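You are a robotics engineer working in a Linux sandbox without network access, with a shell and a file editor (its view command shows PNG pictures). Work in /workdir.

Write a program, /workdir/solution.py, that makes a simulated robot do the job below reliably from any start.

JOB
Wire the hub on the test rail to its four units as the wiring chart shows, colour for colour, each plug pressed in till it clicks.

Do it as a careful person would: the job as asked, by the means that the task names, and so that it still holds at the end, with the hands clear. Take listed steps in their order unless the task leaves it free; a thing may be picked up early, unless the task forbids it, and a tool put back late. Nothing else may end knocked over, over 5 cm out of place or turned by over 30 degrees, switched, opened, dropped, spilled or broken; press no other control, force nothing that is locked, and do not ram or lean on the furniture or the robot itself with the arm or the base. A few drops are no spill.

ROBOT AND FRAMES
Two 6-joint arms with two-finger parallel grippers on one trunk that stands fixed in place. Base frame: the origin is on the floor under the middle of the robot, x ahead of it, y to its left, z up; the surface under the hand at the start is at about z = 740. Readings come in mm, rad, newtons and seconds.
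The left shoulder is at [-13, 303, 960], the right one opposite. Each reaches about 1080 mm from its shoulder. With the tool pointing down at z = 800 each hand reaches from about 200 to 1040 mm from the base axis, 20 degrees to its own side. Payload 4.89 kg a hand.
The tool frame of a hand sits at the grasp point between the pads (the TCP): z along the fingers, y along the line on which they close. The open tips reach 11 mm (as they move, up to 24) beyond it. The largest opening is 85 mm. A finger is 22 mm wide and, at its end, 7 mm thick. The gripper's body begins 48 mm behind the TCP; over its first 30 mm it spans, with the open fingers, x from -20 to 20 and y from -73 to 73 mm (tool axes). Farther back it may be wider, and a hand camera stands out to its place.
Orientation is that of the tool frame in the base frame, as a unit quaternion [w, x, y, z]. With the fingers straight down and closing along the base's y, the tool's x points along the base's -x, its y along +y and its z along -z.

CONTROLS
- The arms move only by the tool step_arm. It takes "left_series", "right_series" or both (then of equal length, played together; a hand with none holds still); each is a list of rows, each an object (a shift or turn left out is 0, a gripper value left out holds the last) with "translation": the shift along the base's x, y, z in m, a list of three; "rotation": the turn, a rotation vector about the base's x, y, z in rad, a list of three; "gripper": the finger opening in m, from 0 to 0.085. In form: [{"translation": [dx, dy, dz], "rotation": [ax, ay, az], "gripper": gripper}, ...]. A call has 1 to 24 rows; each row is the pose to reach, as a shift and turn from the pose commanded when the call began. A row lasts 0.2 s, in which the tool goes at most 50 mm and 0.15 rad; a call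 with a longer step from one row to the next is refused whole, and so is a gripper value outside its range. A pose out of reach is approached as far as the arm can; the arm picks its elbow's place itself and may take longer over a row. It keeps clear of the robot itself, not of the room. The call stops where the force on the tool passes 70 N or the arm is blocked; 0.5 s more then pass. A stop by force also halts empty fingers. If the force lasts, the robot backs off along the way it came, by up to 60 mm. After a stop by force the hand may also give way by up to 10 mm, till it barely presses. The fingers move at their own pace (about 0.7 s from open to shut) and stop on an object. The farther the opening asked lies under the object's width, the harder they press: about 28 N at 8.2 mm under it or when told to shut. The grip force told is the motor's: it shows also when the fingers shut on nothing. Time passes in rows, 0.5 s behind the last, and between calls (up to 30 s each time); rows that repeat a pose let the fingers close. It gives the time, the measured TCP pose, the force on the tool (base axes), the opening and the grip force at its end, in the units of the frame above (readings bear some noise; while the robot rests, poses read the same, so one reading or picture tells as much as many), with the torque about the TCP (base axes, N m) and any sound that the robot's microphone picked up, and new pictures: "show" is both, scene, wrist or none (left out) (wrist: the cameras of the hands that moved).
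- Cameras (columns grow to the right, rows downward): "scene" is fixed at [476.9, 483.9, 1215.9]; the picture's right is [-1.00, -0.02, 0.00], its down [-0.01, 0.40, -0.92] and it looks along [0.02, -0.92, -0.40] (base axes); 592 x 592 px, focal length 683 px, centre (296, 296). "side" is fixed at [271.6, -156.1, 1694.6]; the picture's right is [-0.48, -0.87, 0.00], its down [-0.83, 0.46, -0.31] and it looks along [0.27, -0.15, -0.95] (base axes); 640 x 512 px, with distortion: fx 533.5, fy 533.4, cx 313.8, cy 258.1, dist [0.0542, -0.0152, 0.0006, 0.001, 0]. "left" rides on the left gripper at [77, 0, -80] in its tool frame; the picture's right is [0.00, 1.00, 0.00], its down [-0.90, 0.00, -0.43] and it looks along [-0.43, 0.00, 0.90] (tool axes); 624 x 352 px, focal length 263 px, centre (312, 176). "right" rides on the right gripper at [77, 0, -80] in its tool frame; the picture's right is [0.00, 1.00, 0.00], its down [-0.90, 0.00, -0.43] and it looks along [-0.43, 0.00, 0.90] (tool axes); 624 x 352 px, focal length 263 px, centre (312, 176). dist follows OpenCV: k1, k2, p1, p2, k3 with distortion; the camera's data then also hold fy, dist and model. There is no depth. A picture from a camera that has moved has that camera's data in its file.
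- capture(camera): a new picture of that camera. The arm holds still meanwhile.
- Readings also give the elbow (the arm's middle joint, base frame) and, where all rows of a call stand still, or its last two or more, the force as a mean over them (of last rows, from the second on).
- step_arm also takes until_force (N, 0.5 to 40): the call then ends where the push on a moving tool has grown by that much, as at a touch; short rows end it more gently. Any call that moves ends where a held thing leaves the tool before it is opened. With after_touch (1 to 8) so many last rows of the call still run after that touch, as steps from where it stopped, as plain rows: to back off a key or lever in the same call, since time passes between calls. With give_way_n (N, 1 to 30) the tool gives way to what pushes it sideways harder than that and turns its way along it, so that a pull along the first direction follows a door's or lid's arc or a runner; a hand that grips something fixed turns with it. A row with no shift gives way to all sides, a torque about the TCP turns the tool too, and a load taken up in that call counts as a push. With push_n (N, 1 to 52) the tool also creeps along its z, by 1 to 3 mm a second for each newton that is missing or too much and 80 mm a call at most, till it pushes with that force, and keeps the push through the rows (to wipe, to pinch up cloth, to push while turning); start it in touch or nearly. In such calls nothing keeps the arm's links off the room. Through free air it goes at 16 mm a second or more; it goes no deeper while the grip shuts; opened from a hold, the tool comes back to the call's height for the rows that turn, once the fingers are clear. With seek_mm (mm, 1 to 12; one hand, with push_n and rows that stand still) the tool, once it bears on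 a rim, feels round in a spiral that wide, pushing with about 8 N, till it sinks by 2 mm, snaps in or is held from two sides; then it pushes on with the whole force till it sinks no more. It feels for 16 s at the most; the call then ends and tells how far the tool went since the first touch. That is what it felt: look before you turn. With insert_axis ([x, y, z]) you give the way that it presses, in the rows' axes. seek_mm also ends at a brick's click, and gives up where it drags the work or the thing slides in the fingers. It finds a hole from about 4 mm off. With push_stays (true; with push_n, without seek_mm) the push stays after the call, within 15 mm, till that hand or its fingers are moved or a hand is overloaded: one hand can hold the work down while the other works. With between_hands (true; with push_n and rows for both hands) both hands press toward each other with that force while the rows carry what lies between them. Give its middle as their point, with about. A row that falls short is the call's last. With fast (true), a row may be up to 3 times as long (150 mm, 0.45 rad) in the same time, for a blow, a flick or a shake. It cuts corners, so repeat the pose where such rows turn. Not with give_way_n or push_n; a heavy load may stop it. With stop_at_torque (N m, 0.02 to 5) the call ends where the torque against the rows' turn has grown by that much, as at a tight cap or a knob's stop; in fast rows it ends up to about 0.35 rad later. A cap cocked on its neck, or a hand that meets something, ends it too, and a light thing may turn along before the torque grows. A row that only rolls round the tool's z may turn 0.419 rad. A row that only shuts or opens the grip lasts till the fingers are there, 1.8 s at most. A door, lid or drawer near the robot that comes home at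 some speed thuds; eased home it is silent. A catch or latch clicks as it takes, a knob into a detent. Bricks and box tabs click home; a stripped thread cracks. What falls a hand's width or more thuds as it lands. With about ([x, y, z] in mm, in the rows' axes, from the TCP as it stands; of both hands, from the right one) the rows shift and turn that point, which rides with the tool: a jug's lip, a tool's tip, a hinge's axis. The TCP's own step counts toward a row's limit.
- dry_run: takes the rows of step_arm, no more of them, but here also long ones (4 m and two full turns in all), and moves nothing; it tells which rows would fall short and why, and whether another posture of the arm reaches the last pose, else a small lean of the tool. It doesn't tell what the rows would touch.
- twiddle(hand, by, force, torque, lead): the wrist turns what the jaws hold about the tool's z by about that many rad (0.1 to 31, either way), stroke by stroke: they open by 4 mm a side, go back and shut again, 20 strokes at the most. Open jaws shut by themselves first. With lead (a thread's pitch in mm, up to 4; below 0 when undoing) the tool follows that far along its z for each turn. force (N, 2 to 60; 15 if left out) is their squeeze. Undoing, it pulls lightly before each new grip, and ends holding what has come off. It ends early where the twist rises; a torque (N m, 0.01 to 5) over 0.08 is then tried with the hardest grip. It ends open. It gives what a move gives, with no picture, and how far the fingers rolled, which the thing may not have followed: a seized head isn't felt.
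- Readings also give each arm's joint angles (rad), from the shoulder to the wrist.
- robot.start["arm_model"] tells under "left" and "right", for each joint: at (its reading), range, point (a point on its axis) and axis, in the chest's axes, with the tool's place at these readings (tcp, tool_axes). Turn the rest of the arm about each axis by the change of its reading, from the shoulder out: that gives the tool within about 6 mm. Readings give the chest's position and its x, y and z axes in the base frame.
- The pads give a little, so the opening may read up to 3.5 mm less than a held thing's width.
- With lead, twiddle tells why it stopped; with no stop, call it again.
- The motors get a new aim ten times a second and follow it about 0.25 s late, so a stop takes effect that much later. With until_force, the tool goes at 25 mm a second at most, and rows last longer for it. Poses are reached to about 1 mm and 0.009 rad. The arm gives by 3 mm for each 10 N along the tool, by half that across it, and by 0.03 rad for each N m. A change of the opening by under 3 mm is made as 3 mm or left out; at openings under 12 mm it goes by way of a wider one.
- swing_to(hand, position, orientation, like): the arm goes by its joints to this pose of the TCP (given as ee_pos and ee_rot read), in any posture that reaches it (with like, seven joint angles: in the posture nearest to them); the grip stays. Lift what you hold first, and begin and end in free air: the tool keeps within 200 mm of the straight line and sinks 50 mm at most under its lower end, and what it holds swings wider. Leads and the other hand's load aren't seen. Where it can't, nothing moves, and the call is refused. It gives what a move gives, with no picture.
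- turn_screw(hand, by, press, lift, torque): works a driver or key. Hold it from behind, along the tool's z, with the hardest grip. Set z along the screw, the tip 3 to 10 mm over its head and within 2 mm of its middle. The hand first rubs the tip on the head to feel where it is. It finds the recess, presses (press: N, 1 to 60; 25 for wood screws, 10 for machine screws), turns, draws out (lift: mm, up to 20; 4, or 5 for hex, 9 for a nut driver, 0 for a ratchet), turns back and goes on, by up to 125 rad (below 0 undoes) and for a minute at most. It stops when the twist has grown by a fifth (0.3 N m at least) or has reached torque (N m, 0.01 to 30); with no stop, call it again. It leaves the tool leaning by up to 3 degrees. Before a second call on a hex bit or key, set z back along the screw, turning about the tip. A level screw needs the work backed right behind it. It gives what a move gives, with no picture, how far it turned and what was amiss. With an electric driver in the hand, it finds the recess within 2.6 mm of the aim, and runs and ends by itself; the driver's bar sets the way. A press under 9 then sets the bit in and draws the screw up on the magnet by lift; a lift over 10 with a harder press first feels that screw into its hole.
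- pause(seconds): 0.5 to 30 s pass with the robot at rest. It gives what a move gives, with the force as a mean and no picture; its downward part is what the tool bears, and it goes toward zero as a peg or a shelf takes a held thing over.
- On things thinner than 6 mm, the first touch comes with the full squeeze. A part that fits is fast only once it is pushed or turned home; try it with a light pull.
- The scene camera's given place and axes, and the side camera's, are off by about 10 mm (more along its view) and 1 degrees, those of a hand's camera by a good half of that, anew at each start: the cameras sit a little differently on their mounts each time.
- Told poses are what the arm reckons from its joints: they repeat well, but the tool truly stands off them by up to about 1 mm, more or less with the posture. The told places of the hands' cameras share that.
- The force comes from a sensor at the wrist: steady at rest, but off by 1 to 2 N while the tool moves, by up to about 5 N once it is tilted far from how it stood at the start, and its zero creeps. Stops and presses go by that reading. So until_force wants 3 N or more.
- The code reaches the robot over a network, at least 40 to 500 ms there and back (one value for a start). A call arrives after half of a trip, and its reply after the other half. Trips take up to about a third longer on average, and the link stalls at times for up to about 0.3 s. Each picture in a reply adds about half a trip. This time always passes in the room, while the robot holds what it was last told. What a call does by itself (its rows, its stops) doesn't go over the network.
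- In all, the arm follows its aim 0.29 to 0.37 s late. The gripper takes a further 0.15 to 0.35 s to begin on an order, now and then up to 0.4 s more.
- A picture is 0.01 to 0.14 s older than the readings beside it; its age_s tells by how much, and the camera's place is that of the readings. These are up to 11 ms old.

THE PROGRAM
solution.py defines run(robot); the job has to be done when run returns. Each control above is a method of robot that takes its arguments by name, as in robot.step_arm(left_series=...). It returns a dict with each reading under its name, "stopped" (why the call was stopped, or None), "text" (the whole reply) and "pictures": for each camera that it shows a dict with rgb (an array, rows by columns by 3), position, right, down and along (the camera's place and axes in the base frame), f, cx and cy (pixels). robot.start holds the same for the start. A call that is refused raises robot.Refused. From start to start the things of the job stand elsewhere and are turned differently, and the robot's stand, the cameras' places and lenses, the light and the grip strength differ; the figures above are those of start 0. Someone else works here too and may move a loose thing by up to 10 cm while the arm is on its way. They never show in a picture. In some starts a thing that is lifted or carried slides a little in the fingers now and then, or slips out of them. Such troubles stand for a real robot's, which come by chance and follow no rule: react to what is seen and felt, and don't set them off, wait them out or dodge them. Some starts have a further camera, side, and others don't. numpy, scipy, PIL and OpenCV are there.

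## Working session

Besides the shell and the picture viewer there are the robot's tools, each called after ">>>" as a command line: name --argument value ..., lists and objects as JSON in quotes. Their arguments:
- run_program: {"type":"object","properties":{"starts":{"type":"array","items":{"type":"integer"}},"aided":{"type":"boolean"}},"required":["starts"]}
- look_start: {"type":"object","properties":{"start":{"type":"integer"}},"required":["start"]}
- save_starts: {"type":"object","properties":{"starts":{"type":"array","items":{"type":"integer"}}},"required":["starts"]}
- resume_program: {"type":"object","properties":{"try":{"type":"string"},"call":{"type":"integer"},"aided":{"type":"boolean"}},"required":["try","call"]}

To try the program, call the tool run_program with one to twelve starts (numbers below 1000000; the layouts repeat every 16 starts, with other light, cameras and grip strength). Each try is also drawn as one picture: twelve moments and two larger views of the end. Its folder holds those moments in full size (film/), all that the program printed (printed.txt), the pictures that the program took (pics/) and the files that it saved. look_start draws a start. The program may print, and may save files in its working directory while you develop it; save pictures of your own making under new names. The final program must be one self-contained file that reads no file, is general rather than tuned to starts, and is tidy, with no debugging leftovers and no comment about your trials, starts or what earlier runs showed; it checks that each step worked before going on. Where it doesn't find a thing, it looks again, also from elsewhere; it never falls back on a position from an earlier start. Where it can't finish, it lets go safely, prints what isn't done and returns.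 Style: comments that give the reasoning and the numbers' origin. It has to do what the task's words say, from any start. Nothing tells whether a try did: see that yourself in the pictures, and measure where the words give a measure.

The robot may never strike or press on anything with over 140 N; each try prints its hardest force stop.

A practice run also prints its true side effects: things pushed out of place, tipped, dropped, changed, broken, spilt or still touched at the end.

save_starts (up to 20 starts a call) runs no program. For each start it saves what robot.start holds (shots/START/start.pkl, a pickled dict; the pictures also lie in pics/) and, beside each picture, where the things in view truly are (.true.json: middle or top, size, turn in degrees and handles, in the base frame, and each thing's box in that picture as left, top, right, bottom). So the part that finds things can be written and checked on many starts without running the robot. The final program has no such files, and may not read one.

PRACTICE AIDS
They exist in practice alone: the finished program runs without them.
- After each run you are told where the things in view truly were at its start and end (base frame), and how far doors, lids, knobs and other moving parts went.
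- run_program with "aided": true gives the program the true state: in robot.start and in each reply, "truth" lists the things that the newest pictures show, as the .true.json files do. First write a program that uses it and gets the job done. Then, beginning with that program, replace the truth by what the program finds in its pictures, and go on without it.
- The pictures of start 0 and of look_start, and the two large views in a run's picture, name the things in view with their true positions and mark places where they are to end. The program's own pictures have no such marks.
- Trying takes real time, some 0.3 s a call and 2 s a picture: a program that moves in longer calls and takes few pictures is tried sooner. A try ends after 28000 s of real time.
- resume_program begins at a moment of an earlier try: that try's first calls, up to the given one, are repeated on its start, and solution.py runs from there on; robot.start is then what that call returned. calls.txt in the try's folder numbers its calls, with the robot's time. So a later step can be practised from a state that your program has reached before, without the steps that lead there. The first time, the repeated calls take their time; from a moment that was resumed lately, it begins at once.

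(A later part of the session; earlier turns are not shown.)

```bash
cd /workdir; cat src/j_job.py; cat dev.py
```

```text
# ---------------------------------------------------------------------------------------------
# The job
# ---------------------------------------------------------------------------------------------

def camera_at(x, y, z, yaw, pitch):
    """The tool's pose that puts its camera here (it rides at 77, 0, -80)."""
    rot = turn(yaw, pitch) @ TOOL_DOWN
    return Pose(np.array([x, y, z]) - rot @ [77, 0, -80], rot)


# Camera places, as for camera_at. The first ones face the sockets from different sides and
# slopes, which tells the camera's mounting from the rail's place.
RAIL_VIEWS = [(-150, 150, 165, -42, 35), (-150, 90, 200, 20, 20), (-190, 0, 130, 0, 48),
              (-150, -90, 200, -20, 20), (-150, -105, 165, 40, 30), (-105, 0, 210, 0, 8)]
CHART_VIEWS = [(-130, 0, 240, 0, 58), (-130, 90, 270, 0, 60), (-130, -90, 270, 0, 60), (-200, 0, 320, 0, 60)]
# These show each part of the work area at least three times.
BENCH_VIEWS = [(-45, -140, 290, 0, -20), (-60, 10, 290, 0, -20), (-45, 160, 290, 0, -20),
               (-210, 190, 290, 0, -20), (-270, 70, 290, 0, -20), (-190, -50, 290, 0, -20),
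               (-260, -140, 290, 0, -20)]
# Nearer ones for a plug that those don't show; the first three see in under the units.
SECOND_VIEWS = [(-160, -130, 220, 0, 10), (-160, 20, 220, 0, 10), (-160, 170, 220, 0, 10),
                (-130, 230, 240, 0, -20), (-130, 90, 240, 0, -20), (-130, -90, 240, 0, -20)]

PARKING = -335.0        # where a waiting lead's bend is put; the bench ends at -390
ROUNDS = 70             # of looking and acting; 4 leads to park and 8 plugs need 13 at least
SNAG = 6.0              # N; a lead weighs next to nothing, so this much means it is caught

Drag = namedtuple("Drag", "cost colour grip motion")


class GiveUp(Exception):
    pass


class Wiring:
    def __init__(self, robot):
        self.hand, self.left = Hand(robot, "right"), Hand(robot, "left")
        self.chart = {}
        self.seated = {}            # socket: colour
        self.tries = Counter()
        self.lanes = None

    # ---- Getting ready ----

    def rest_left_hand(self):
        """The left hand waits on its own side, high over the other work there."""
        rests = [self.left.frame.inverse() @ Pose([420, y, 1120], TOOL_DOWN) for y in (330, 400)]
        if not any(self.left.move(rest) for rest in rests):
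            raise GiveUp("the left arm could not make room")

    def find_rail(self):
        """Find the rail and calibrate the camera on it. The hand goes low only after this."""
        hand = self.hand
        for x, y, z in [(490, -270, 160), (520, -200, 200), (440, -300, 220), (560, -100, 200)]:
            first = hand.look(camera_at(x, y, BENCH_GUESS + z, 0, 52), grip=0)
            rail, match = search_rail(first, Pose([x + 250, y, BENCH_GUESS], np.eye(3)), 130, 130,
                                      np.arange(-12, 13, 1.0), np.arange(-15, 16, 3.0))
            if match < 0.5:
                continue
            hand.wrist_limit = rail.pos[1] + WRIST_LIMIT
            views, rails = [first], [rail]
            for place in RAIL_VIEWS:
                views.append(hand.look(rail @ camera_at(*place)))
                rails.append(search_rail(views[-1], rail, 30, 30,
                                         np.arange(-3, 3.1, 0.5), np.arange(-12, 13, 2.0))[0])
            rail, mount, sightings, miss = fit_rail_and_mount(views, rails)
            plausible = abs(mount[:3]).max() < 25 and abs(rail.pos[2] - BENCH_GUESS) < 15
            if plausible and sightings >= 25 and miss < 0.5:
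                hand.mount, hand.wrist_limit = mount, WRIST_LIMIT
                hand.work_in(rail)
                self.left.work_in(rail)
                return
        raise GiveUp("the test rail was not found")

    def find_chart(self):
        for place in CHART_VIEWS:
            self.chart = read_chart(self.hand.look(camera_at(*place))) or {}
            if self.chart:
                return
        raise GiveUp("the wiring chart could not be read")

    def survey(self):
        """Look the bench over, with the fingers shut so that they hide little."""
        hand = self.hand
        hand.move(raised(hand.aim, 100), rest=0)
        places = [camera_at(*place) for place in BENCH_VIEWS]
        nearest = np.argmin([np.linalg.norm(place.pos - hand.aim.pos) for place in places])
        looks = [Look(hand.look(place, grip=0)) for place in places[nearest:] + places[:nearest]]
        scene = Scene(looks, self.seated)
        if scene.missing() or scene.seated != self.seated:
            scene = Scene(looks + [Look(hand.look(camera_at(*place))) for place in SECOND_VIEWS], self.seated)
        self.seated = dict(scene.seated)
        return scene

    # ---- Taking hold and letting go ----

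    def go_over(self, grip, distance):
        """Open the fingers and bring them to this distance from the grip."""
        self.hand.move(raised(backed(grip.tool, distance), 100), grip=grip.opening, rest=0)
        return self.hand.move(backed(grip.tool, distance), step=25, until_force=SNAG)

    def close_on(self, grip):
        """Go down into the grip, feeling for the bench, and shut. False if something was in the way."""
        hand = self.hand
        if not hand.move(backed(grip.tool, 4), step=5, until_force=5):
            return False
        if not hand.move(backed(grip.tool, -2.5 if grip.on_bench else 0), step=0.8, until_force=4):
            if (grip.tool.pos - hand.aim.pos) @ grip.tool.rot[:, 2] > 3:
                return False
            hand.move(hand.aim.shifted(0.4 * UP))
        hand.move(grip=0, rest=7)
        return True

    def let_go(self, opening):
        """Open a little, and wider once clear, so that no cable stays caught between the fingers."""
        hand = self.hand
        hand.move(grip=opening, rest=5)
        hand.move(backed(hand.aim, 20), step=10)
        hand.move(raised(hand.aim, 110), step=15, grip=50, rest=0)

    def put_down(self, *way):
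        """Carry what is held this way, or till it snags. Then lower it, clear of the units, till
        it or the fingers touch the bench, and let go."""
        hand = self.hand
        if 1 < hand.width < 19:
            hand.move(*way, step=10, until_force=SNAG)
            over = hand.aim.shifted([min(0, -60 - hand.aim.pos[0]), 0, 0])
            spot = over.shifted(-over.to_world(hand_outline(hand.width))[:, 2].min() * UP)
            if hand.move(over, spot.shifted(15 * UP), step=10, until_force=SNAG):
                hand.move(spot.shifted(UP), step=1.5, until_force=4)
        self.let_go(PLUG_OPENING)

    # ---- Dragging a lead by its cable ----

    def drag(self, purpose, plans):
        """Carry out the best of these plans that the arm can do. Returns whether there was one."""
        hand = self.hand
        for _, colour, grip, motion in sorted(filter(None, plans), key=lambda plan: plan.cost):
            end = motion @ grip.tool
            if not hand.can_go(raised(grip.tool, 100), grip.tool, end, raised(end, 110)):
                continue
            self.tries[purpose, colour] += 1
            self.tries["wire", colour] = 0
            if self.go_over(grip, 12) and self.close_on(grip) and 1 < hand.width < 7:
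                self.lanes.pop(colour, None)
                start = hand.aim.shifted(6 * UP)    # clear of cables that lie in the way
                if hand.move(start, motion @ start, step=10, until_force=SNAG):
                    hand.move(motion @ start.shifted(-4.5 * UP), step=2, until_force=5)
            self.let_go(CABLE_OPENING)
            return True
        return False

    def plan_parking(self, scene, colour):
        """A plan to draw a lead back by its bend into its lane, or None."""
        cable, plugs = scene.cables[colour], scene.loose[colour] + scene.hidden_plugs(colour)
        ends = np.array([plug.pos for plug in plugs]) if plugs else cable[[cable[:, 0].argmax()]]
        bend = cable[cKDTree(ends).query(cable)[0].argmax()]
        lane = self.lanes[colour] if colour in self.lanes else free_lane(scene, colour, bend[1], 60)
        heading = heading_of(ends.mean(axis=0) - bend)
        motion = flat_motion(bend, heading, [PARKING, lane], heading - np.clip(heading, -60, 60))
        # A lead that has lost its U reaches further back than its bend.
        motion = motion.shifted([max(0, PARKING - 10 - motion.to_world(cable)[:, 0].min()), 0, 0])
        grip = grip_on_cable(scene, colour, motion, lambda point: 0.06 * np.linalg.norm(point - bend))
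        # From the left first: the lanes keep off the wall, so they lie further left than the leads.
        return grip and Drag(grip.cost - 0.003 * lane + self.tries["park", colour], colour, grip, motion)

    def park_a_lead(self, scene):
        """Wired leads arch over the bench before the rail, and would trap what lies there. So the
        waiting leads are drawn back first. Returns whether there was one to draw back."""
        due = [colour for colour in COLOURS if colour in scene.waiting and len(scene.cables[colour]) > 30
               and (colour in self.lanes or not is_parked(scene, colour)) and self.tries["park", colour] < 3]
        return self.drag("park", [self.plan_parking(scene, colour) for colour in due])

    def free_plug(self, scene, colour, plug):
        """Drag a plug that can't be taken where it lies, by its cable, to an open place."""
        along = way_along(scene.cables[colour], plug.pos)
        own = scene.points(colour)
        others = cKDTree(np.concatenate([scene.others(colour), own[along(own) > 120]])[:, :2])
        heading = angles(plug.rot)[0]
        new_heading = heading - np.clip(heading - np.clip(heading, -45, 45), -50, 50)

        def slack(point, motion):
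            """What is to spare of the cable to a wired end, which 7 N would pull out. The cable
            leaves its socket straight, so only 85 % of its length are counted."""
            length = 0.85 * (LEAD_LENGTH - along(point))
            return min([length - np.linalg.norm(motion.to_world(point) - anchor.pos)
                        for anchor in scene.anchors(colour)], default=np.inf)

        motions = []
        for place in itertools.product(np.arange(-290, -90, 15.0), np.arange(-130, 270, 15.0)):
            motion = flat_motion(plug.pos, heading, place, new_heading)
            way = np.linalg.norm(place - plug.pos[:2])
            # A lead springs back by some way, so each new try goes further.
            if way > 25 + 15 * self.tries["free", colour] and slack(plug.to_world([-45, 0, 0]), motion) > 0:
                gap = others.query(place)[0]
                cost = 0.01 * way + 0.1 * max(0, 40 - gap) + 0.02 * max(0, place[0] + ARCH_REACH)
                motions.append((cost, motion))
        plans = []
        for cost, motion in sorted(motions, key=lambda rated: rated[0])[:24:3]:
            grip = grip_on_cable(scene, colour, motion, lambda point: (
                0.04 * abs(along(point) - 40) if along(point) < 150 and slack(point, motion) > 0 else np.inf))
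            if grip and grip.cost < CROWDED:
                plans.append(Drag(cost + grip.cost, colour, grip, motion))
        return self.drag("free", plans)

    # ---- Wiring ----

    def pick_plug(self, colour, plug, grip):
        """Take a plug, after a last look: it may have been moved. Returns its pose in the hand."""
        hand = self.hand
        if not self.go_over(grip, 22):
            return None
        look = Look(hand.look())
        now = settled(fit_plug([look], colour, [plug], plug, np.array([3, 3, 0.1, 0.02, 0.02, 0.04]))[0])
        if np.linalg.norm(now.pos - plug.pos) > 4 or boot_seen(look, colour, now) < 0.4:
            return None
        correction = flat_motion(plug.pos, angles(plug.rot)[0], now.pos, angles(now.rot)[0])
        grip = grip._replace(tool=correction @ grip.tool)
        hand.move(backed(grip.tool, 14), rest=0)
        if not self.close_on(grip) or not 8 < hand.width < 19:       # 10 by its wide faces, 18 at most
            return None
        return once_gripped(hand.pose, now)

    def see_held(self, look, colour, held):
        """The plug's pose in the hand as this look shows it; None if it isn't plainly there."""
        before = expected = look.view.tool @ held
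        for _ in range(3):
            starts = [expected] + [expected.nudged([x, 0, 0, 0, pitch, 0])
                                   for x in (-3, 3) for pitch in (-0.3, 0.3)]
            plug = fit_plug([look], colour, starts, expected, np.array([3, 1, 1, 0.03, 0.05, 0.03]))[0]
            if np.linalg.norm(plug.pos - expected.pos) < 2.5:
                break
            expected = plug
        if boot_seen(look, colour, plug) < 0.4 or np.linalg.norm(plug.pos - expected.pos) > 2.5:
            return None
        # One picture tells the distance poorly (to 0.9 mm, and 1.5 mm too far as the pads cover
        # the body's edges). So the known distance is kept, the more the less the plug has moved.
        sight = plug.to_world([12, 0, 0]) - look.eye
        sight /= np.linalg.norm(sight)
        back = before.pos - plug.pos
        moved = np.linalg.norm(np.cross(back, sight) @ look.view.tool.rot[:, 1])
        trust = 0.9 ** 2 / (0.9 ** 2 + 0.3 ** 2 + (1.5 * moved) ** 2)
        plug = plug.shifted(sight * (trust * (back @ sight) - (1 - trust) * 1.5))
        seen = look.view.tool.inverse() @ plug
        centred = between_pads(seen, roll_in_hand(held))
        # The pads centre the plug. If it still shows aside, half of that is the camera's error,
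        # which puts the socket aside just as much; keeping it in the plug's place cancels it.
        aside = seen.to_world([11, 0, 0])[1] - centred.to_world([11, 0, 0])[1]
        return centred.shifted([0, np.clip(aside / 2, -1, 1), 0])

    def draw_back(self, held):
        """If the held plug's nose is in a socket, pull it out straight."""
        x, _, z = (self.hand.aim @ held).pos
        if x > -20 and z > 40:
            self.hand.move(self.hand.aim.shifted([-14, 0, 0]), step=1.5)

    def carry(self, socket, held, first_end):
        self.draw_back(held)
        return bool(tool_for_plug(socket, held)) and self.hand.move(
            *carry_path(self.hand.aim, held, socket, first_end), step=10, until_force=SNAG)

    def line_up(self, colour, socket, held):
        """Set the nose before the socket, by looks that show both. Returns the plug's pose in the
        hand and the tool's pose at which it would be home, or None twice."""
        hand = self.hand
        for _ in range(3):
            look = Look(hand.look())
            held = self.see_held(look, colour, held)
            home = held and tool_for_plug(socket, held)
            if not home:
                return None, None
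            mouth = spot_socket(look.view, Pose(np.zeros(3), np.eye(3)), socket, 2.5)
            if mouth is not None:
                # This sighting is about as good as the rail's calibration: take their mean.
                home = home.shifted((mouth - socket_point(socket)) / 2)
< truncated lines 278-304 >
...licked

    def insert(self, colour, socket, held):
        """Try for the slot, which takes the nose from 1 mm and 3 degrees off: at the aim, then
        round it, and with more and less of a tilted grip's roll (no picture tells it that well)."""
        hand, roll = self.hand, roll_in_hand(held)
        for side, up, share in [(0, 0, 1), (0, -1, 1), (0, 1, 1), (0, 0, 1.2),
                                (-1, 0, 1), (1, 0, 1), (0, 0, 0.5)]:
            held, home = self.line_up(colour, socket, between_pads(held, share * roll))
            if not home:
                return False
            if self.press_home(home.shifted([0, side, up])):
                return True
            hand.move(hand.aim.shifted([home.pos[0] - STAND_OFF - hand.aim.pos[0], 0, 0]), step=2)
        return False

    def wire(self, scene, colour, plug, socket, grip):
        """Take a plug to its socket. Returns False, with nothing moved, if the arm can't."""
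        hand, first_end = self.hand, scene.ends_left(colour) == 2
        held, place = once_gripped(grip.tool, plug), handover_place(scene.anchors(colour))
        if grip.on_edge:
            path = [place @ between_pads(held, 0).inverse()]
        else:
            path = carry_path(grip.tool, held, socket, first_end)
        if not hand.can_go(raised(grip.tool, 100), grip.tool, *path):
            return False
        self.tries["wire", colour] += 1
        held = self.pick_plug(colour, plug, grip)
        if not held or (hand.width < 13) != grip.on_edge:       # the body is 15 mm by 10
            self.let_go(PLUG_OPENING)
            return True
        if grip.on_edge:
            held = self.regrip(scene, colour, socket, between_pads(held, 0), place)
        if held and self.carry(socket, held, first_end) and self.insert(colour, socket, held):
            self.seated[socket] = colour
            self.tries["wire", colour] = self.tries["free", colour] = 0
            self.let_go(PLUG_OPENING)
        else:
            # Back to where it was taken, which is a free place, for a fresh grip.
            self.put_down(raised(hand.aim, CARRY_HEIGHT), raised(grip.tool, CARRY_HEIGHT))
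        return True

    # ---- Turning a plug that the cable's twist holds on edge: tipped over, it would spring back ----

    def regrip(self, scene, colour, socket, held, place):
        """The left hand holds the cable while the right one changes from the plug's wide faces to
        its narrow sides. Returns the plug's new pose in the hand, or None."""
        hand, left = self.hand, self.left
        lifted = hand.aim.shifted(CARRY_HEIGHT * UP)
        if not hand.move(lifted, place @ held.inverse(), step=10, until_force=SNAG):
            return None
        # From behind, 40 mm from the plug's middle, with the tips 12 mm past the cable.
        rot = turn(pitch=45) @ TOOL_DOWN
        pinch = place @ Pose([-40, 0, 0] + (12 - TIP) * rot[:, 2], rot)
        held = None
        if (left.move(backed(pinch, 100), grip=PLUG_OPENING, rest=0)
                and left.move(pinch, step=10, until_force=SNAG)
                and left.move(grip=0, rest=7) and 1 < left.width < 7):
            hand.move(grip=PLUG_OPENING, rest=5)
            hand.move(backed(hand.aim, 130), step=15, rest=0)
            # The left hand turns by 65 of the 90 degrees, the right one by the rest. With the lift,
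            # that keeps the left forearm's end 140 mm over the bench (the arm's model).
            turned = Pose(place.pos + 60 * UP, turn(roll=-65))
            if left.move(turned @ place.inverse() @ pinch, until_force=SNAG):
                held = self.take_over(scene, colour, socket, Pose(turned.pos, turn(roll=25)))
            if not held:
                hand.move(grip=PLUG_OPENING, rest=5)
                hand.move(backed(hand.aim, 100), step=15, rest=0)
                low = pinch.shifted([-50, 0, -55])
                left.move(pinch, low, step=10, until_force=SNAG)
        left.move(grip=PLUG_OPENING, rest=5)
        left.move(backed(left.aim, 60), backed(left.aim, 60).shifted(120 * UP), step=15, rest=0)
        self.rest_left_hand()
        return held

    def take_over(self, scene, colour, socket, expected):
        """Take the plug that the left hand holds out. Let go, it has swung in line with the cable."""
        hand = self.hand
        over = [Pose(expected.pos + 90 * UP, turn(yaw, pitch) @ TOOL_DOWN)
                for yaw, pitch in ((0, -30), (35, 0), (-35, 0))]
        looks = [Look(hand.look(pose)) for pose in over]
        pads = Pose([-30, 0, 0], np.eye(3))
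        poses = [expected @ pads @ Pose(shift, turn(yaw, pitch)) @ pads.inverse()
                 for yaw in range(-40, 41, 8) for pitch in (-10, 0, 10)
                 for shift in itertools.product((-4, 0, 4), repeat=3)]
        likeness = plug_likeness(looks, colour, np.array([pose.pos for pose in poses]),
                                 np.array([pose.rot for pose in poses]))
        rough = poses[likeness.argmax()]
        plug = fit_plug(looks, colour, [rough], rough, np.array([5, 5, 5, 0.15, 0.3, 0.3]))[0]
        grip = grip_on_plug(scene, colour, plug, socket, leans=[2])
        if not grip or likeness_at(looks, colour, plug) < 0.4:
            return None
        hand.move(backed(grip.tool, 70), rest=0)
        held = self.pick_plug(colour, plug, grip)
        return held if hand.width > 13 else None

    # ---- Bettering the lie of a lead that can't be wired as it is ----

    def lay_anew(self, scene, colour):
        """Lift a lead by one plug, even a wired one, till it hangs free of the others and
        untwists; then lay it in the widest gap. Returns whether a plug could be taken."""
        hand, lane = self.hand, min(free_lane(scene, colour, 50, 150), 180)
        way = Pose([-230, lane, 295], np.eye(3)), Pose([-190, lane, 25], np.eye(3))
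        for plug in sorted(scene.anchors(colour) or scene.loose[colour], key=lambda plug: -plug.rot[2, 2]):
            grip = grip_on_plug(scene, colour, unrolled(plug), None)
            if not grip or grip.cost > 10:
                continue
            over, path = raised(grip.tool, 100), [pose @ unrolled(plug).inverse() @ grip.tool for pose in way]
            if not hand.can_go(over, grip.tool, over, *path):
                continue
            self.tries["lift", colour] += 1
            held = self.pick_plug(colour, plug, grip)
            if not held:
                self.let_go(PLUG_OPENING)
                return True
            self.draw_back(held)
            self.put_down(raised(hand.aim, CARRY_HEIGHT), *path)
            self.lanes.pop(colour, None)
            for count in ("park", "free", "wire"):
                self.tries[count, colour] = 0
            return True
        return False

    # ---- Deciding what to do ----

    def options(self, scene, colour):
        """Each way to go on with a lead, best first, as (cost, plug, socket, grip or None)."""
        sockets = [socket for socket in self.chart[colour] if socket not in scene.seated]
        options = []
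        for plug, socket in itertools.product(scene.loose[colour], sockets):
            grips = grip_on_plug(scene, colour, plug, socket), grip_on_edge(scene, colour, plug)
            grip = min(filter(None, grips), key=lambda grip: grip.cost, default=None)
            cost = min(grip.cost, 8) if grip else 8
            if len(sockets) == 2:
                cost += trouble_of_start(scene, colour, plug, socket, self.chart, scene.waiting)
                # Turning a first end flat would twist the second one on edge.
                cost += 8 * bool(grip and grip.on_edge)
            options.append((cost, plug, socket, grip))
        options += [(25, plug, None, None) for plug in scene.hidden_plugs(colour)]
        return sorted(options, key=lambda option: option[0])

    def go_on_with(self, scene, colour, options):
        """Wire an end of this lead, or else better its lie. Returns whether anything was done."""
        failed, freed, lifted = (self.tries[count, colour] for count in ("wire", "free", "lift"))
        for _, plug, socket, grip in options:
            cost = grip.cost if grip and failed < 2 else np.inf
            if cost < ROOMY and self.wire(scene, colour, plug, socket, grip):
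                return True
            if freed < 2 and self.free_plug(scene, colour, plug):
                return True
            if cost < CROWDED + 2 * lifted and self.wire(scene, colour, plug, socket, grip):
                return True
        return lifted < 5 and self.lay_anew(scene, colour)

    def wire_an_end(self, scene):
        """Finish a lead that is begun, else begin the one that leaves the least trouble."""
        plans = []
        for colour in filter(scene.ends_left, COLOURS):
            options = self.options(scene, colour)
            rank = options[0][0] if options else 30
            rank += 4 * self.tries["lift", colour] + outlook(scene, self.chart, scene.waiting - {colour})
            plans.append((colour in scene.waiting, rank, colour, options))
        return any(self.go_on_with(scene, colour, options) for _, _, colour, options in sorted(plans))

    def work(self):
        self.rest_left_hand()
        self.find_rail()
        self.find_chart()
        for _ in range(ROUNDS):
            scene = self.survey()
            if len(self.seated) == len(SOCKETS):
                return
            if self.lanes is None:
                self.lanes = lanes(scene)
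            if not (self.park_a_lead(scene) or self.wire_an_end(scene)):
                # Nothing is left to try: start counting afresh.
                self.tries = Counter(idle=self.tries["idle"] + 1)
                if self.tries["idle"] > 3:
                    break
        raise GiveUp("no way was found to go on")


def run(robot):
    job = Wiring(robot)
    try:
        job.work()
    except (GiveUp, robot.Refused) as reason:
        job.put_down()
        print("Not done:", reason, "- still empty:", ", ".join(s for s in SOCKETS if s not in job.seated))


# ======================= DEV ONLY =======================
import pickle as _pk, time as _tm, traceback as _tb
_LOG = open('log.txt', 'w')
_REC = []
ROUNDS = 36
def _fmt(x):
    if isinstance(x, Pose): return '<%s|%s>' % (','.join('%.1f' % v for v in x.pos), ','.join('%.0f' % v for v in angles(x.rot if x.rot[2, 2] > -0.3 else x.rot @ TOOL_DOWN)))
    if isinstance(x, Grip): return 'G(%.1f %s%s)' % (x.cost, _fmt(x.tool), ' EDGE' * x.on_edge)
    if isinstance(x, (tuple, list)): return '[' + ' '.join(_fmt(v) for v in x) + ']'
    if isinstance(x, np.ndarray): return str(np.round(x, 1).tolist())
    if isinstance(x, (float, np.floating)): return '%.2f' % x
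    if isinstance(x, (Scene, Look, View)): return ''
    return str(x)
def _log(*a):
    _LOG.write(' '.join(_fmt(v) for v in a) + '\n'); _LOG.flush()
_G = [0]; _N = [0]; _FEED = None
_move = Hand.move
def _dmove(self, *t, **k):
    if not hasattr(self.robot, '_wrapped'):
        f = self.robot.step_arm
        def g(**kw):
            _N[0] += 1
            r = f(**kw)
            _G[0] = max(_G[0], r.get('right_gripper_force', 0))
            bad = [k for k in r if 'leant' in k]
            if bad: _log('  !!', _N[0], bad); print('LEANT', bad)
            return r
        self.robot.step_arm = g; self.robot._wrapped = 1
    ok = _move(self, *t, **k)
    r = self.reply
    if k.get('rest') == 3 and _FEED is not None: _FEED.append((self.pose.pos, self.force))
    elif (not ok and (k.get('step') != 0.8 or np.linalg.norm(t[-1].pos - self.aim.pos) > 5.5)) or r.get('heard') or k.get('rest') == 7:
        _log('    call' + (' L' if self.side == 'left' else ''), _N[0], 't', r['time_s'], self.pose, 'w', self.width, 'F', self.force, (r['stopped'] or ('' if ok else 'SHORT'))[:70].replace('stopped in row', '').replace('(right hand)', ''), r.get('heard') or '')
    return ok
Hand.move = _dmove
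def _wrap(name):
    f = getattr(Wiring, name)
    def g(self, *a):
        _log(' >' + name, _N[0], *a)
        out = f(self, *a)
        if out is not None and out is not True: _log(' <' + name, out)
        return out
    setattr(Wiring, name, g)
for _n in ('free_plug', 'wire', 'lay_anew', 'regrip', 'take_over', 'put_down'): _wrap(_n)
_over = Wiring.go_over
def _dover(self, grip, d):
    if d == 12: _log(' >drag', _N[0], grip)
    return _over(self, grip, d)
Wiring.go_over = _dover
_can = Hand.can_go
def _dcan(self, *t):
    out = _can(self, *t); _N[0] += 1
    if not out: _log('  =cannot', _N[0], t)
    return out
Hand.can_go = _dcan
def _wrapout(name):
    f = getattr(Wiring, name)
    def g(self, *a):
        out = f(self, *a)
        _log('  =' + name, _N[0], out)
        return out
    setattr(Wiring, name, g)
for _n in ('line_up', 'carry', 'pick_plug'): _wrapout(_n)
_press = Wiring.press_home
def _dpress(self, home):
    global _FEED
    _FEED = []
    out = _press(self, home)
    z = _FEED[0][1]
    _log('  =press', _N[0], 'CLICK' if out else 'miss', ' '.join('%.1f:%.0f' % (p[0] - home.pos[0], z[0] - f[0]) for p, f in _FEED if z[0] - f[0] > 2), 'yz', (_FEED[-1][0] - home.pos)[1:], (_FEED[-1][1] - z)[1:], 'w', self.hand.width)
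    _FEED = None
    return out
Wiring.press_home = _dpress
def _wrapfn(name, show):
    f = globals()[name]
    def g(*a):
        out = f(*a)
        _log('   ', name, show(out))
        return out
    globals()[name] = g
_wrapfn('fit_rail_and_mount', lambda o: (o[0], o[1][:3], o[1][3:] * 1000, o[2], o[3])); _wrapfn('read_chart', lambda o: o)
_spot = spot_socket
def spot_socket(view, rail, name, reach):
    out = _spot(view, rail, name, reach)
    if reach == 2.5 and (out is None or abs(out - socket_point(name)).max() > 0.8): _log('    spot', None if out is None else out - socket_point(name))
    return out
_look = Hand.look
def _dlook(self, *t, **k):
    v = _look(self, *t, **k)
    p = dict(self.reply['pictures']['right']); p['rgb'] = cv2.imencode('.png', np.asarray(p['rgb']))[1]
    v.number = len(_REC)
    _REC.append((_N[0], p, (self.frame.pos, self.frame.rot), self.mount, (self.pose.pos, self.pose.rot), self.width, self.reply.get('truth')))
    return v
Hand.look = _dlook
_HOME = []
_survey = Wiring.survey
def _dsurvey(self):
    t = _tm.process_time()
    before = dict(self.seated); first = len(_REC); _HOME.clear()
    s = _survey(self)
    _log('SURVEY call', _N[0], 'looks', first, 't', self.hand.reply['time_s'], 'cpu %.0f' % (_tm.process_time() - t), 'seated', len(s.seated),
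         'LOST' if len(before) > len(s.seated) else '', '')
    _log('  ', *[(c[0], s.loose[c]) for c in COLOURS if s.ends_left(c)])
    return s
Wiring.survey = _dsurvey
_run = run
def run(robot):
    t = _tm.time()
    try:
        _run(robot)
    except Exception:
        _log(_tb.format_exc()); print(_tb.format_exc()[-600:])
    import resource
    _log('END real', _tm.time() - t, 'MB', resource.getrusage(0).ru_maxrss // 1024, 'grip', _G)
    _pk.dump(_REC, open('rec.pkl', 'wb'))
```

```bash
cd /workdir; sed -n 272,310p src/j_job.py; echo ------; cat xs.py; echo -----; cat x11.py; echo ----; cat sm.py; echo ----; cat t52.py; echo; cat t51.py | head -80; cat ed.py
```

```text
            if not home:
                return None, None
            mouth = spot_socket(look.view, Pose(np.zeros(3), np.eye(3)), socket, 2.5)
            if mouth is not None:
                # This sighting is about as good as the rail's calibration: take their mean.
                home = home.shifted((mouth - socket_point(socket)) / 2)
            front = home.shifted([-STAND_OFF, 0, 0])
            way, angle = front.pos - hand.aim.pos, swing_between(hand.aim, front)
            if np.linalg.norm(way) < 2.5 and np.linalg.norm(angle) < 0.08:
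                break
            if not hand.move(front, step=3, until_force=SNAG):
                return None, None
        return held, home

    def press_home(self, home):
        """Push the nose in, in steps of up to 5 N (the arm gives), till the latch clicks.

        The slot takes it with a force that rises to 15 N over 4.5 mm, while the rim doesn't yield.
        Each step also gives way to the sideways force, so the slot's bevel centres the nose."""
        hand = self.hand
        hand.move(home.shifted([-10.5, 0, 0]), step=3, rest=3)
        zero, touch, force = hand.force, None, np.zeros(3)
        # At 3 mm beyond home the plug has slid in the fingers, and they are about to meet the unit.
        while hand.pose.pos[0] < home.pos[0] + 3 and not hand.clicked:
            hand.move(hand.aim.shifted([1.5, *(0.2 * force[1:] * (touch is not None))]), rest=3)
            force = hand.force - zero
            if touch is None and -force[0] > 2:
                touch = hand.pose.pos[0]
            if -force[0] > 11.5 and -force[0] > min(26, 11.5 + 5 * max(0, hand.pose.pos[0] - touch - 0.7)):
                break
        clicked = hand.clicked
        hand.move(hand.aim.shifted([hand.pose.pos[0] - hand.aim.pos[0], 0, 0]), step=1.5, rest=2)
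        return clicked

    def insert(self, colour, socket, held):
        """Try for the slot, which takes the nose from 1 mm and 3 degrees off: at the aim, then
        round it, and with more and less of a tilted grip's roll (no picture tells it that well)."""
        hand, roll = self.hand, roll_in_hand(held)
        for side, up, share in [(0, 0, 1), (0, -1, 1), (0, 1, 1), (0, 0, 1.2),
------

def setup(robot, rail, mount, seated):
    job = Wiring(robot); H = job.hand
    H.work_in(Pose(rail, np.eye(3))); job.left.work_in(Pose(rail, np.eye(3))); H.wrist_limit = WRIST_LIMIT; H.mount = np.array(mount) * [1, 1, 1, 1e-3, 1e-3, 1e-3]
    job.chart = {'red': ['RECEIVER', 'HUB 2'], 'yellow': ['AIRSPEED', 'HUB 3'], 'green': ['HUB 1', 'COMPASS'], 'blue': ['HUB 4', 'TELEMETRY']}
    job.seated = seated; job.lanes = {}
    return job
-----

def setup(robot, rail, mount, seated):
    job = Wiring(robot); H = job.hand
    H.work_in(Pose(rail, np.eye(3))); job.left.work_in(Pose(rail, np.eye(3))); H.wrist_limit = WRIST_LIMIT; H.mount = np.array(mount) * [1, 1, 1, 1e-3, 1e-3, 1e-3]
    job.chart = {'red': ['RECEIVER', 'HUB 2'], 'yellow': ['AIRSPEED', 'HUB 3'], 'green': ['HUB 1', 'COMPASS'], 'blue': ['HUB 4', 'TELEMETRY']}
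    job.seated = seated; job.lanes = {}
    return job
_tk = Wiring.take_over
def _tk2(self, *a):
    self.hand.robot.capture(camera='scene'); self.hand.robot.capture(camera='left')
    out = _tk(self, *a)
    self.hand.robot.capture(camera='scene'); self.hand.robot.capture(camera='left')
    return out
Wiring.take_over = _tk2
def _run(robot):
    job = setup(robot, [686.6,-270.6,739.8], [-2.6, -1.0, -3.4, 2.9, 1.4, 1.7], {'RECEIVER':'red','HUB 2':'red','AIRSPEED':'yellow','HUB 3':'yellow','HUB 1':'green','COMPASS':'green'})
    for _ in range(4):
        scene = job.survey()
        if len(job.seated) == 8: break
        job.wire_an_end(scene)
----
# one line a run: the sequence of actions
import sys,glob,re
for d in sorted(sum((glob.glob(f'/workdir/runs/{a}_start*') for a in sys.argv[1:]),[])):
    out=[];last=None
    try: L=open(d+'/log.txt').read().split('\n')
    except: continue
    for l in L:
        if l.startswith('SURVEY') and 'LOST' in l: out.append('LOST')
        elif l.startswith(' >free_plug'): out.append('free:'+l.split()[2][0]); last='free'
        elif l.startswith(' >drag'):
            if last!='free': out.append('d')
            last=None
        elif l.startswith(' >wire'):
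            m=re.search(r'\d+ +(\w+) <.*?> (\w+ ?\d?) G\(([\d.]+)',l); out.append(('E' if 'EDGE' in l else '')+'%s>%s%s'%(m[1][0],m[2][:1]+m[2].strip()[-1] if 'HUB' in m[2] else m[2][:3],'(%s)'%m[3] if float(m[3])>2.5 else ''))
        elif '=press' in l:
            f=max([int(x.split(':')[1]) for x in l.split() if ':' in x and x[0] in '-0123456789']+[0])
            out[-1]+=('!' if 'CLICK' in l else 'x')+(str(f) if f>16 and 'CLICK' in l else '')
        elif '=carry' in l and 'False' in l: out[-1]+='[carry]'
        elif '=line_up' in l and 'None' in l: out[-1]+='[line]'
        elif '=pick_plug' in l and 'None' in l: out[-1]+='[pick]'
        elif l.startswith(' >topple'): out.append('topple')
        elif l.startswith(' >') and not l.startswith(' >put_back') and not l.startswith(' >put_down'): out.append(l.split()[0][1:])
        elif 'pop' in l.split()[-1:] or 'thud' in l: out.append(l.split()[-1].upper())
        elif '=cannot' in l: out[-1]+='[cannot]'
        elif l.startswith(' <') and 'False' in l: out[-1]+='~'
        elif 'SHORT' in l: out.append('SHORT')
        elif '!!' in l: out.append('LEANT')
        elif 'Traceback' in l: out.append('CRASH')
    print(d.split('/')[-1],' '.join(out),L[-2][9:13] if len(L)>1 else '')
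----
exec(open('t51.py').read().split("for railx")[0])
def body(m,q,w):
    P,T=fk(m,q); P=np.array(P)
    lat=P[5]-P[4]; lat/=np.linalg.norm(lat)
    W=T.to_world([0,0,-242])
    segs=[(P[1],P[3]+131*lat,58),(P[3]+131*lat,P[3],60),(P[3],P[4],48),(P[4],P[5],45),(P[5],W,45),(W,T.to_world([0,0,-110]),45)]
    pts=np.concatenate([np.c_[np.linspace(a,b,12),np.full(12,r)] for a,b,r in segs])
    return pts,P
def gap(a,b):
    return (distance_matrix(a[:,:3],b[:,:3])-a[:,3:]-b[:,3]).min()
def rate(railx,x,y,head,roll,verbose=False):
    rail=Pose([railx,-270,740],np.eye(3))
    place=Pose([x,y,100],turn(head,0,roll)); rot=turn(pitch=45)@TOOL_DOWN
    pinch=place@Pose([-40,0,0]+(12-TIP)*rot[:,2],rot)
    r1=place@Pose([12,0,15],turn(pitch=-35)@TOOL_DOWN)
    turned=Pose(place.pos+60*UP,turn(head,0,-65))
    l2=turned@place.inverse()@pinch
    r2=Pose(turned.pos,turn(head,0,25))@Pose([-6,0,16],TOOL_DOWN)
    out=[]
    for name,l,r in [('pre',backed(pinch,100),r1),('pinch',pinch,r1),('back',pinch,backed(r1,130)),('two',l2,r2),('look',l2,Pose(turned.pos+90*UP,turn(head,-30)@TOOL_DOWN)),('off',backed(l2,60).shifted(120*UP),r2)]:
        ql,el=ik(L,rail@l,np.radians([55,50,0,70,150,120,50])); qr,er=ik(Rm,rail@r,np.radians([0,20,0,80,80,90,0]))
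        bl,Pl=body(L,ql,0); br,Pr=body(Rm,qr,0)
        out.append('%s %d%s'%(name,gap(bl,br),'!' if max(el,er)>.5 else ''))
        if name=='two': out.append('(Lz %d)'%(Pl[4][2]-740))
        if name in('two','back','pinch'): out.append('w%d'%(Pr[4][1]+270))
    print(railx,x,y,head,roll,*out)
for railx in (686,786):
    for a in [(-90,40,0,0),(-90,-50,0,0),(-90,-50,-30,0),(-90,-50,0,-30),(-90,-50,-20,-30),(-90,-50,-30,-30),(-90,-50,-45,-30),(-90,-30,-30,-30),(-90,-50,-30,-45),(-90,65,-30,-30)]: rate(railx,*a)

from off import *
s=pickle.load(open('shots/6/start.pkl','rb'))
def fk(m,q):
    T=Pose([0,0,960],np.eye(3)); pts=[]
    for a,p,ax,v in zip(m['at'],m['point'],m['axis'],q):
        pts.append(T.to_world(p))
        R=spin(np.array(ax)*(v-a)); T=T@Pose(np.array(p)-R@p,R)
    return pts,T@Pose(m['tcp'],np.array(m['tool_axes']).T)
def ik(m,pose,q):
    def f(q):
        T=fk(m,q)[1]; return np.r_[T.pos-pose.pos,200*swing_between(pose,T)]
    r=least_squares(f,q); return r.x,abs(r.fun).max()
L=s['arm_model']['left']; Rm=s['arm_model']['right']
for railx in (686,786):
  rail=Pose([railx,-270,740],np.eye(3))
  for y in (-50,65):
    place=Pose([-90,y,100],np.eye(3)); rot=turn(pitch=45)@TOOL_DOWN
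    pinch=place@Pose([-40,0,0]+(12-TIP)*rot[:,2],rot)
    q=np.array(L['at'])
    for name,p in [('pre',backed(pinch,100)),('pinch',pinch)]+[(f'{r},{z}',Pose(place.pos+z*UP,turn(roll=r))@place.inverse()@pinch) for r,z in ((-35,30),(-65,60),(-75,40),(-65,75))]:
        q,e=ik(L,rail@p,q); P=rail.to_local(np.array(fk(L,q)[0]))
        print(railx,y,name,'err %.1f'%e,np.degrees(q).round(),'fore',P[4].round(),'w2',P[5].round())
def sub(path, old, new, count=1):
    s=open(path).read()
    assert s.count(old)>=1, (path, old[:60])
    open(path,'w').write(s.replace(old,new,count))
def between(path, start, end, new):
    s=open(path).read()
    i=s.index(start); j=s.index(end,i) if end else len(s)
    open(path,'w').write(s[:i]+new+s[j:])
```

```bash
cd /workdir; ls runs | tail -20; cat lg.sh; cat map.py; for s in runs/039*; do echo $s; grep -c SURVEY $s/log.txt; grep SURVEY $s/log.txt | tail -1; done
```

```text
035_start108
035_start109
035_start110
035_start111
035_start112
035_start113
035_start114
035_start115
036_start118
037_start118
037_start134
037_start150
037_start166
038_start166
039_start118
039_start134
039_start150
039_start166
039_start182
039_start198
#!/bin/bash
# compact view of a run's log: lg.sh RUN [all]
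if [ -n "$2" ]; then cut -c1-260 runs/$1/log.txt | sed 's/: the force on the tool changed.*//; s/\.0\b//g'; else
grep -v "^   \[\|read_chart\|=carry .* True\|w [23]\.[0-9]* F\|w 1[45]\.[0-9]* F .*\]  $" runs/$1/log.txt | sed 's/: the force on the tool changed.*//; s/\.0\b//g; s/ G(\([0-9.]*\) <[^|]*|\([^>]*\)>)/ G\1|\2/; s/^SURVEY call \([0-9]*\) looks \([0-9]*\) t [0-9.]* cpu [0-9]* seated \([0-9]*\) \(LOST\)\?.*/S\1 L\2 n\3 \4/' | cut -c1-170; fi
# map.py RUN LOOK... : top-down mosaics of whole surveys (first look number of each)
from off import *
import sys
R=recs(sys.argv[1]); ims=[]
X,Y=np.meshgrid(np.arange(30,-400,-1.25),np.arange(320,-330,-1.25),indexing='ij')
for a in sys.argv[2:]:
    stack=[];ws=[]
    for r in R[int(a):int(a)+7]:
        v=view_rec(r); L=Look(v); p=v.project(np.stack([X,Y,0*X+4],-1))
        stack.append(sample(L.light,p)); ws.append(sample(L.clear,p)*(sample(L.clear,p)>.99)/(1e3+(X-L.eye[0])**2+(Y-L.eye[1])**2))
    k=np.argmax(ws,0); im=np.take_along_axis(np.array(stack),k[None,...,None],0)[0]
    im=np.ascontiguousarray(np.uint8(np.clip(im[...,::-1]*140,0,255))); cv2.putText(im,a,(5,335),0,.6,(0,0,0),2); ims.append(im)
while len(ims)%3 and len(ims)>2: ims.append(ims[0]*0)
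cv2.imwrite('v/a.png',np.vstack([np.hstack(ims[i:i+3]) for i in range(0,len(ims),3)]))
runs/039_start118
36
SURVEY call 942 looks 302 t 2622.10 cpu 3 seated 6  
runs/039_start134
28
SURVEY call 803 looks 251 t 1877.30 cpu 1 seated 8  
runs/039_start150
30
SURVEY call 862 looks 279 t 2198.80 cpu 3 seated 6  
runs/039_start166
21
SURVEY call 554 looks 173 t 1344.80 cpu 2 seated 8  
runs/039_start182
36
SURVEY call 911 looks 281 t 2236.80 cpu 2 seated 6  
runs/039_start198
36
SURVEY call 863 looks 299 t 2074.90 cpu 2 seated 7  
```

```bash
cd /workdir; python sm.py 039 037 | cut -c1-1500
```

```text
037_start118 d d d d y>AIR! y>H3! r>H2xxxxxxx g>H1! d[cannot] g>COM! r>H2! free:r~ lay_anew POP LOST free:b r>REC! free:r d free:r lay_flat~ lay_anew POP LOST free:b[cannot] b>H4! b>TEL! d r>REC! r>H2! 1029
037_start134 d d d d r>H2! d r>REC(2.8)! d POP LOST lay_flat free:r free:r POP LOST d g>H1! g>COM! free:b free:b r>REC(3.1)xxxxxx! lay_flat lay_flat free:r free:r r>H2! lay_anew y>AIR! y>H3! free:b b>TEL! lay_flat~ free:b lay_flat~ free:b lay_flat~ lay_anew POP LOST free:b free:b lay_anew[cannot][pick] lay_anew[cannot] free:b d 1289
037_start150 d d d d y>AIR! y>H3! r>H2! d free:r r>REC[pick] r>REC(2.6)xxxxxxx d lay_flat r>REC! g>H1! g>COM! free:b free:b lay_anew~ d d LOST d POP free:r lay_flat POP LOST d b>TEL[carry] b>TELxxxxxx[line] r>REC! lay_flat~ free:r lay_flat~ free:r lay_flat~ lay_anew POP LOST free:b b>TEL(3.4)xxxxxx[line] free:b b>H4! lay_flat[pick] 1418
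037_start166 d d d d y>AIR! y>H3! r>H2! d r>REC! d g>H1! g>COM! free:b free:b lay_anew free:b free:b lay_anew[pick] b>H4 lay_anew free:b free:b lay_anew free:b free:b b>H4 b>H4 lay_anew free:b free:b free:b free:b lay_anew free:b free:b 913.
039_start118 d d d d y>AIR! y>H3! r>H2! d free:r r>REC! d g>H1! g>COM! b>TEL! Eb>H4 regrip SHORT SHORT Eb>H4 regrip SHORT SHORT free:b Eb>H4 regrip SHORT SHORT Eb>H4(3.5) regrip SHORT SHORT free:b Eb>H4(4.7) regrip SHORT SHORT lay_anew POP LOST b>TEL! Eb>H4 regrip SHORT SHORT Eb>H4 regrip SHORT SHORT free:b free:b Eb>H4 regrip SHORT SHORT Eb>H4(7.8) regrip SHORT SHORT lay_anew POP LOST Eb>TEL regrip SHORT SHORT Eb>TEL(3.4) regrip SHORT SHORT d Eb>TEL regrip SHORT SHORT free:b free:b 1527
039_start134 d d d d r>H2! d free:r free:r r>REC! d POP LOST free:r free:r r>REC POP! LOST r>H2! g>H1! g>COM! y>AIR! y>H3! free:b free:b lay_anew Eb>TEL regrip take_over! free:b b>H4(3.3)xxxxxxx SHORT SHORT SHORT Eb>H4(2.9)[pick] free:b b>H4! 1202
039_start150 d d d d r>H2! d free:r r>REC[cannot]~ free:r[cannot][cannot][cannot][cannot][cannot][cannot][cannot][cannot]~ r>REC[cannot]~ lay_anew POP LOST g>H1! g>COM! y>AIR![cannot] y>H3! r>REC! free:r[cannot] free:r d r>H2(4.0)[cannot]~ lay_anew POP LOST free:b b>TEL(2.9)! free:b Eb>H4[cannot]~ free:b lay_anew POP LOST b>TEL! free:b free:b lay_anew POP LOST r>H2! r>REC! b>TELxxxxxx[line] Eb>TEL regrip take_over[pick] SHORT SHORT 1433
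039_start166 d d d d r>H2! d r>REC! d g>H1! g>COM! y>AIR! y>H3! free:b Eb>TEL regrip SHORT SHORT free:b Eb>TEL regrip SHORT SHORT b>H4! Eb>TEL regrip SHORT SHORT free:b b>TEL(2.6)! 824.
039_start182 d d d d r>H2! d free:r free:r r>REC(3.7)! d g>H1! g>COM! y>AIR! y>H3! free:b free:b Eb>TEL regrip SHORT SHORT Eb>TEL(5.4) regrip SHORT SHORT lay_anew Eb>TEL regrip SHORT SHORT Eb>TEL(3.4) regrip SHORT SHORT d free:b Eb>TEL regrip SHORT SHORT d Eb>TEL(2.6) regrip SHORT SHORT SHORT d free:b Eb>TEL regrip SHORT SHORT SHORT Eb>TEL(3.0) regrip SHORT SHORT SHORT lay_anew Eb>TEL regrip SHORT SHORT Eb>TEL regrip SHORT SHORT d Eb>TEL regrip SHORT SHORT d 1391
039_start198 d d d d r>H2! d d r>REC! g>H1! g>COM! free:b y>AIR! y>H3! free:b lay_anew~ d free:b free:b Eb>H4(5.6) regrip SHORT SHORT[cannot] b>H4! free:b free:b lay_anew POP LOST Eb>TEL regrip SHORT SHORT free:b free:b b>H4! free:b free:b lay_anew POP LOST free:b free:b b>H4! free:b free:b lay_anew POP 1302
```

```bash
cd /workdir; grep SURVEY runs/039_start166/log.txt | awk '{printf "%s:%s:%s ", $3,$5,$11}'; echo; python map.py 039_start166 $(grep SURVEY runs/039_start166/log.txt | awk '{print $5}' | head -12 | tr '\n' ' ') 2>&1 | tail -3
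```

```text
17:8:0 37:15:0 57:22:0 77:29:0 97:36:0 131:45:1 150:52:1 184:61:2 204:68:2 237:77:3 271:86:4 311:95:5 344:110:6 364:117:6 392:125:6 412:132:6 440:140:6 474:149:7 503:157:7 522:164:7 554:173:8 
```

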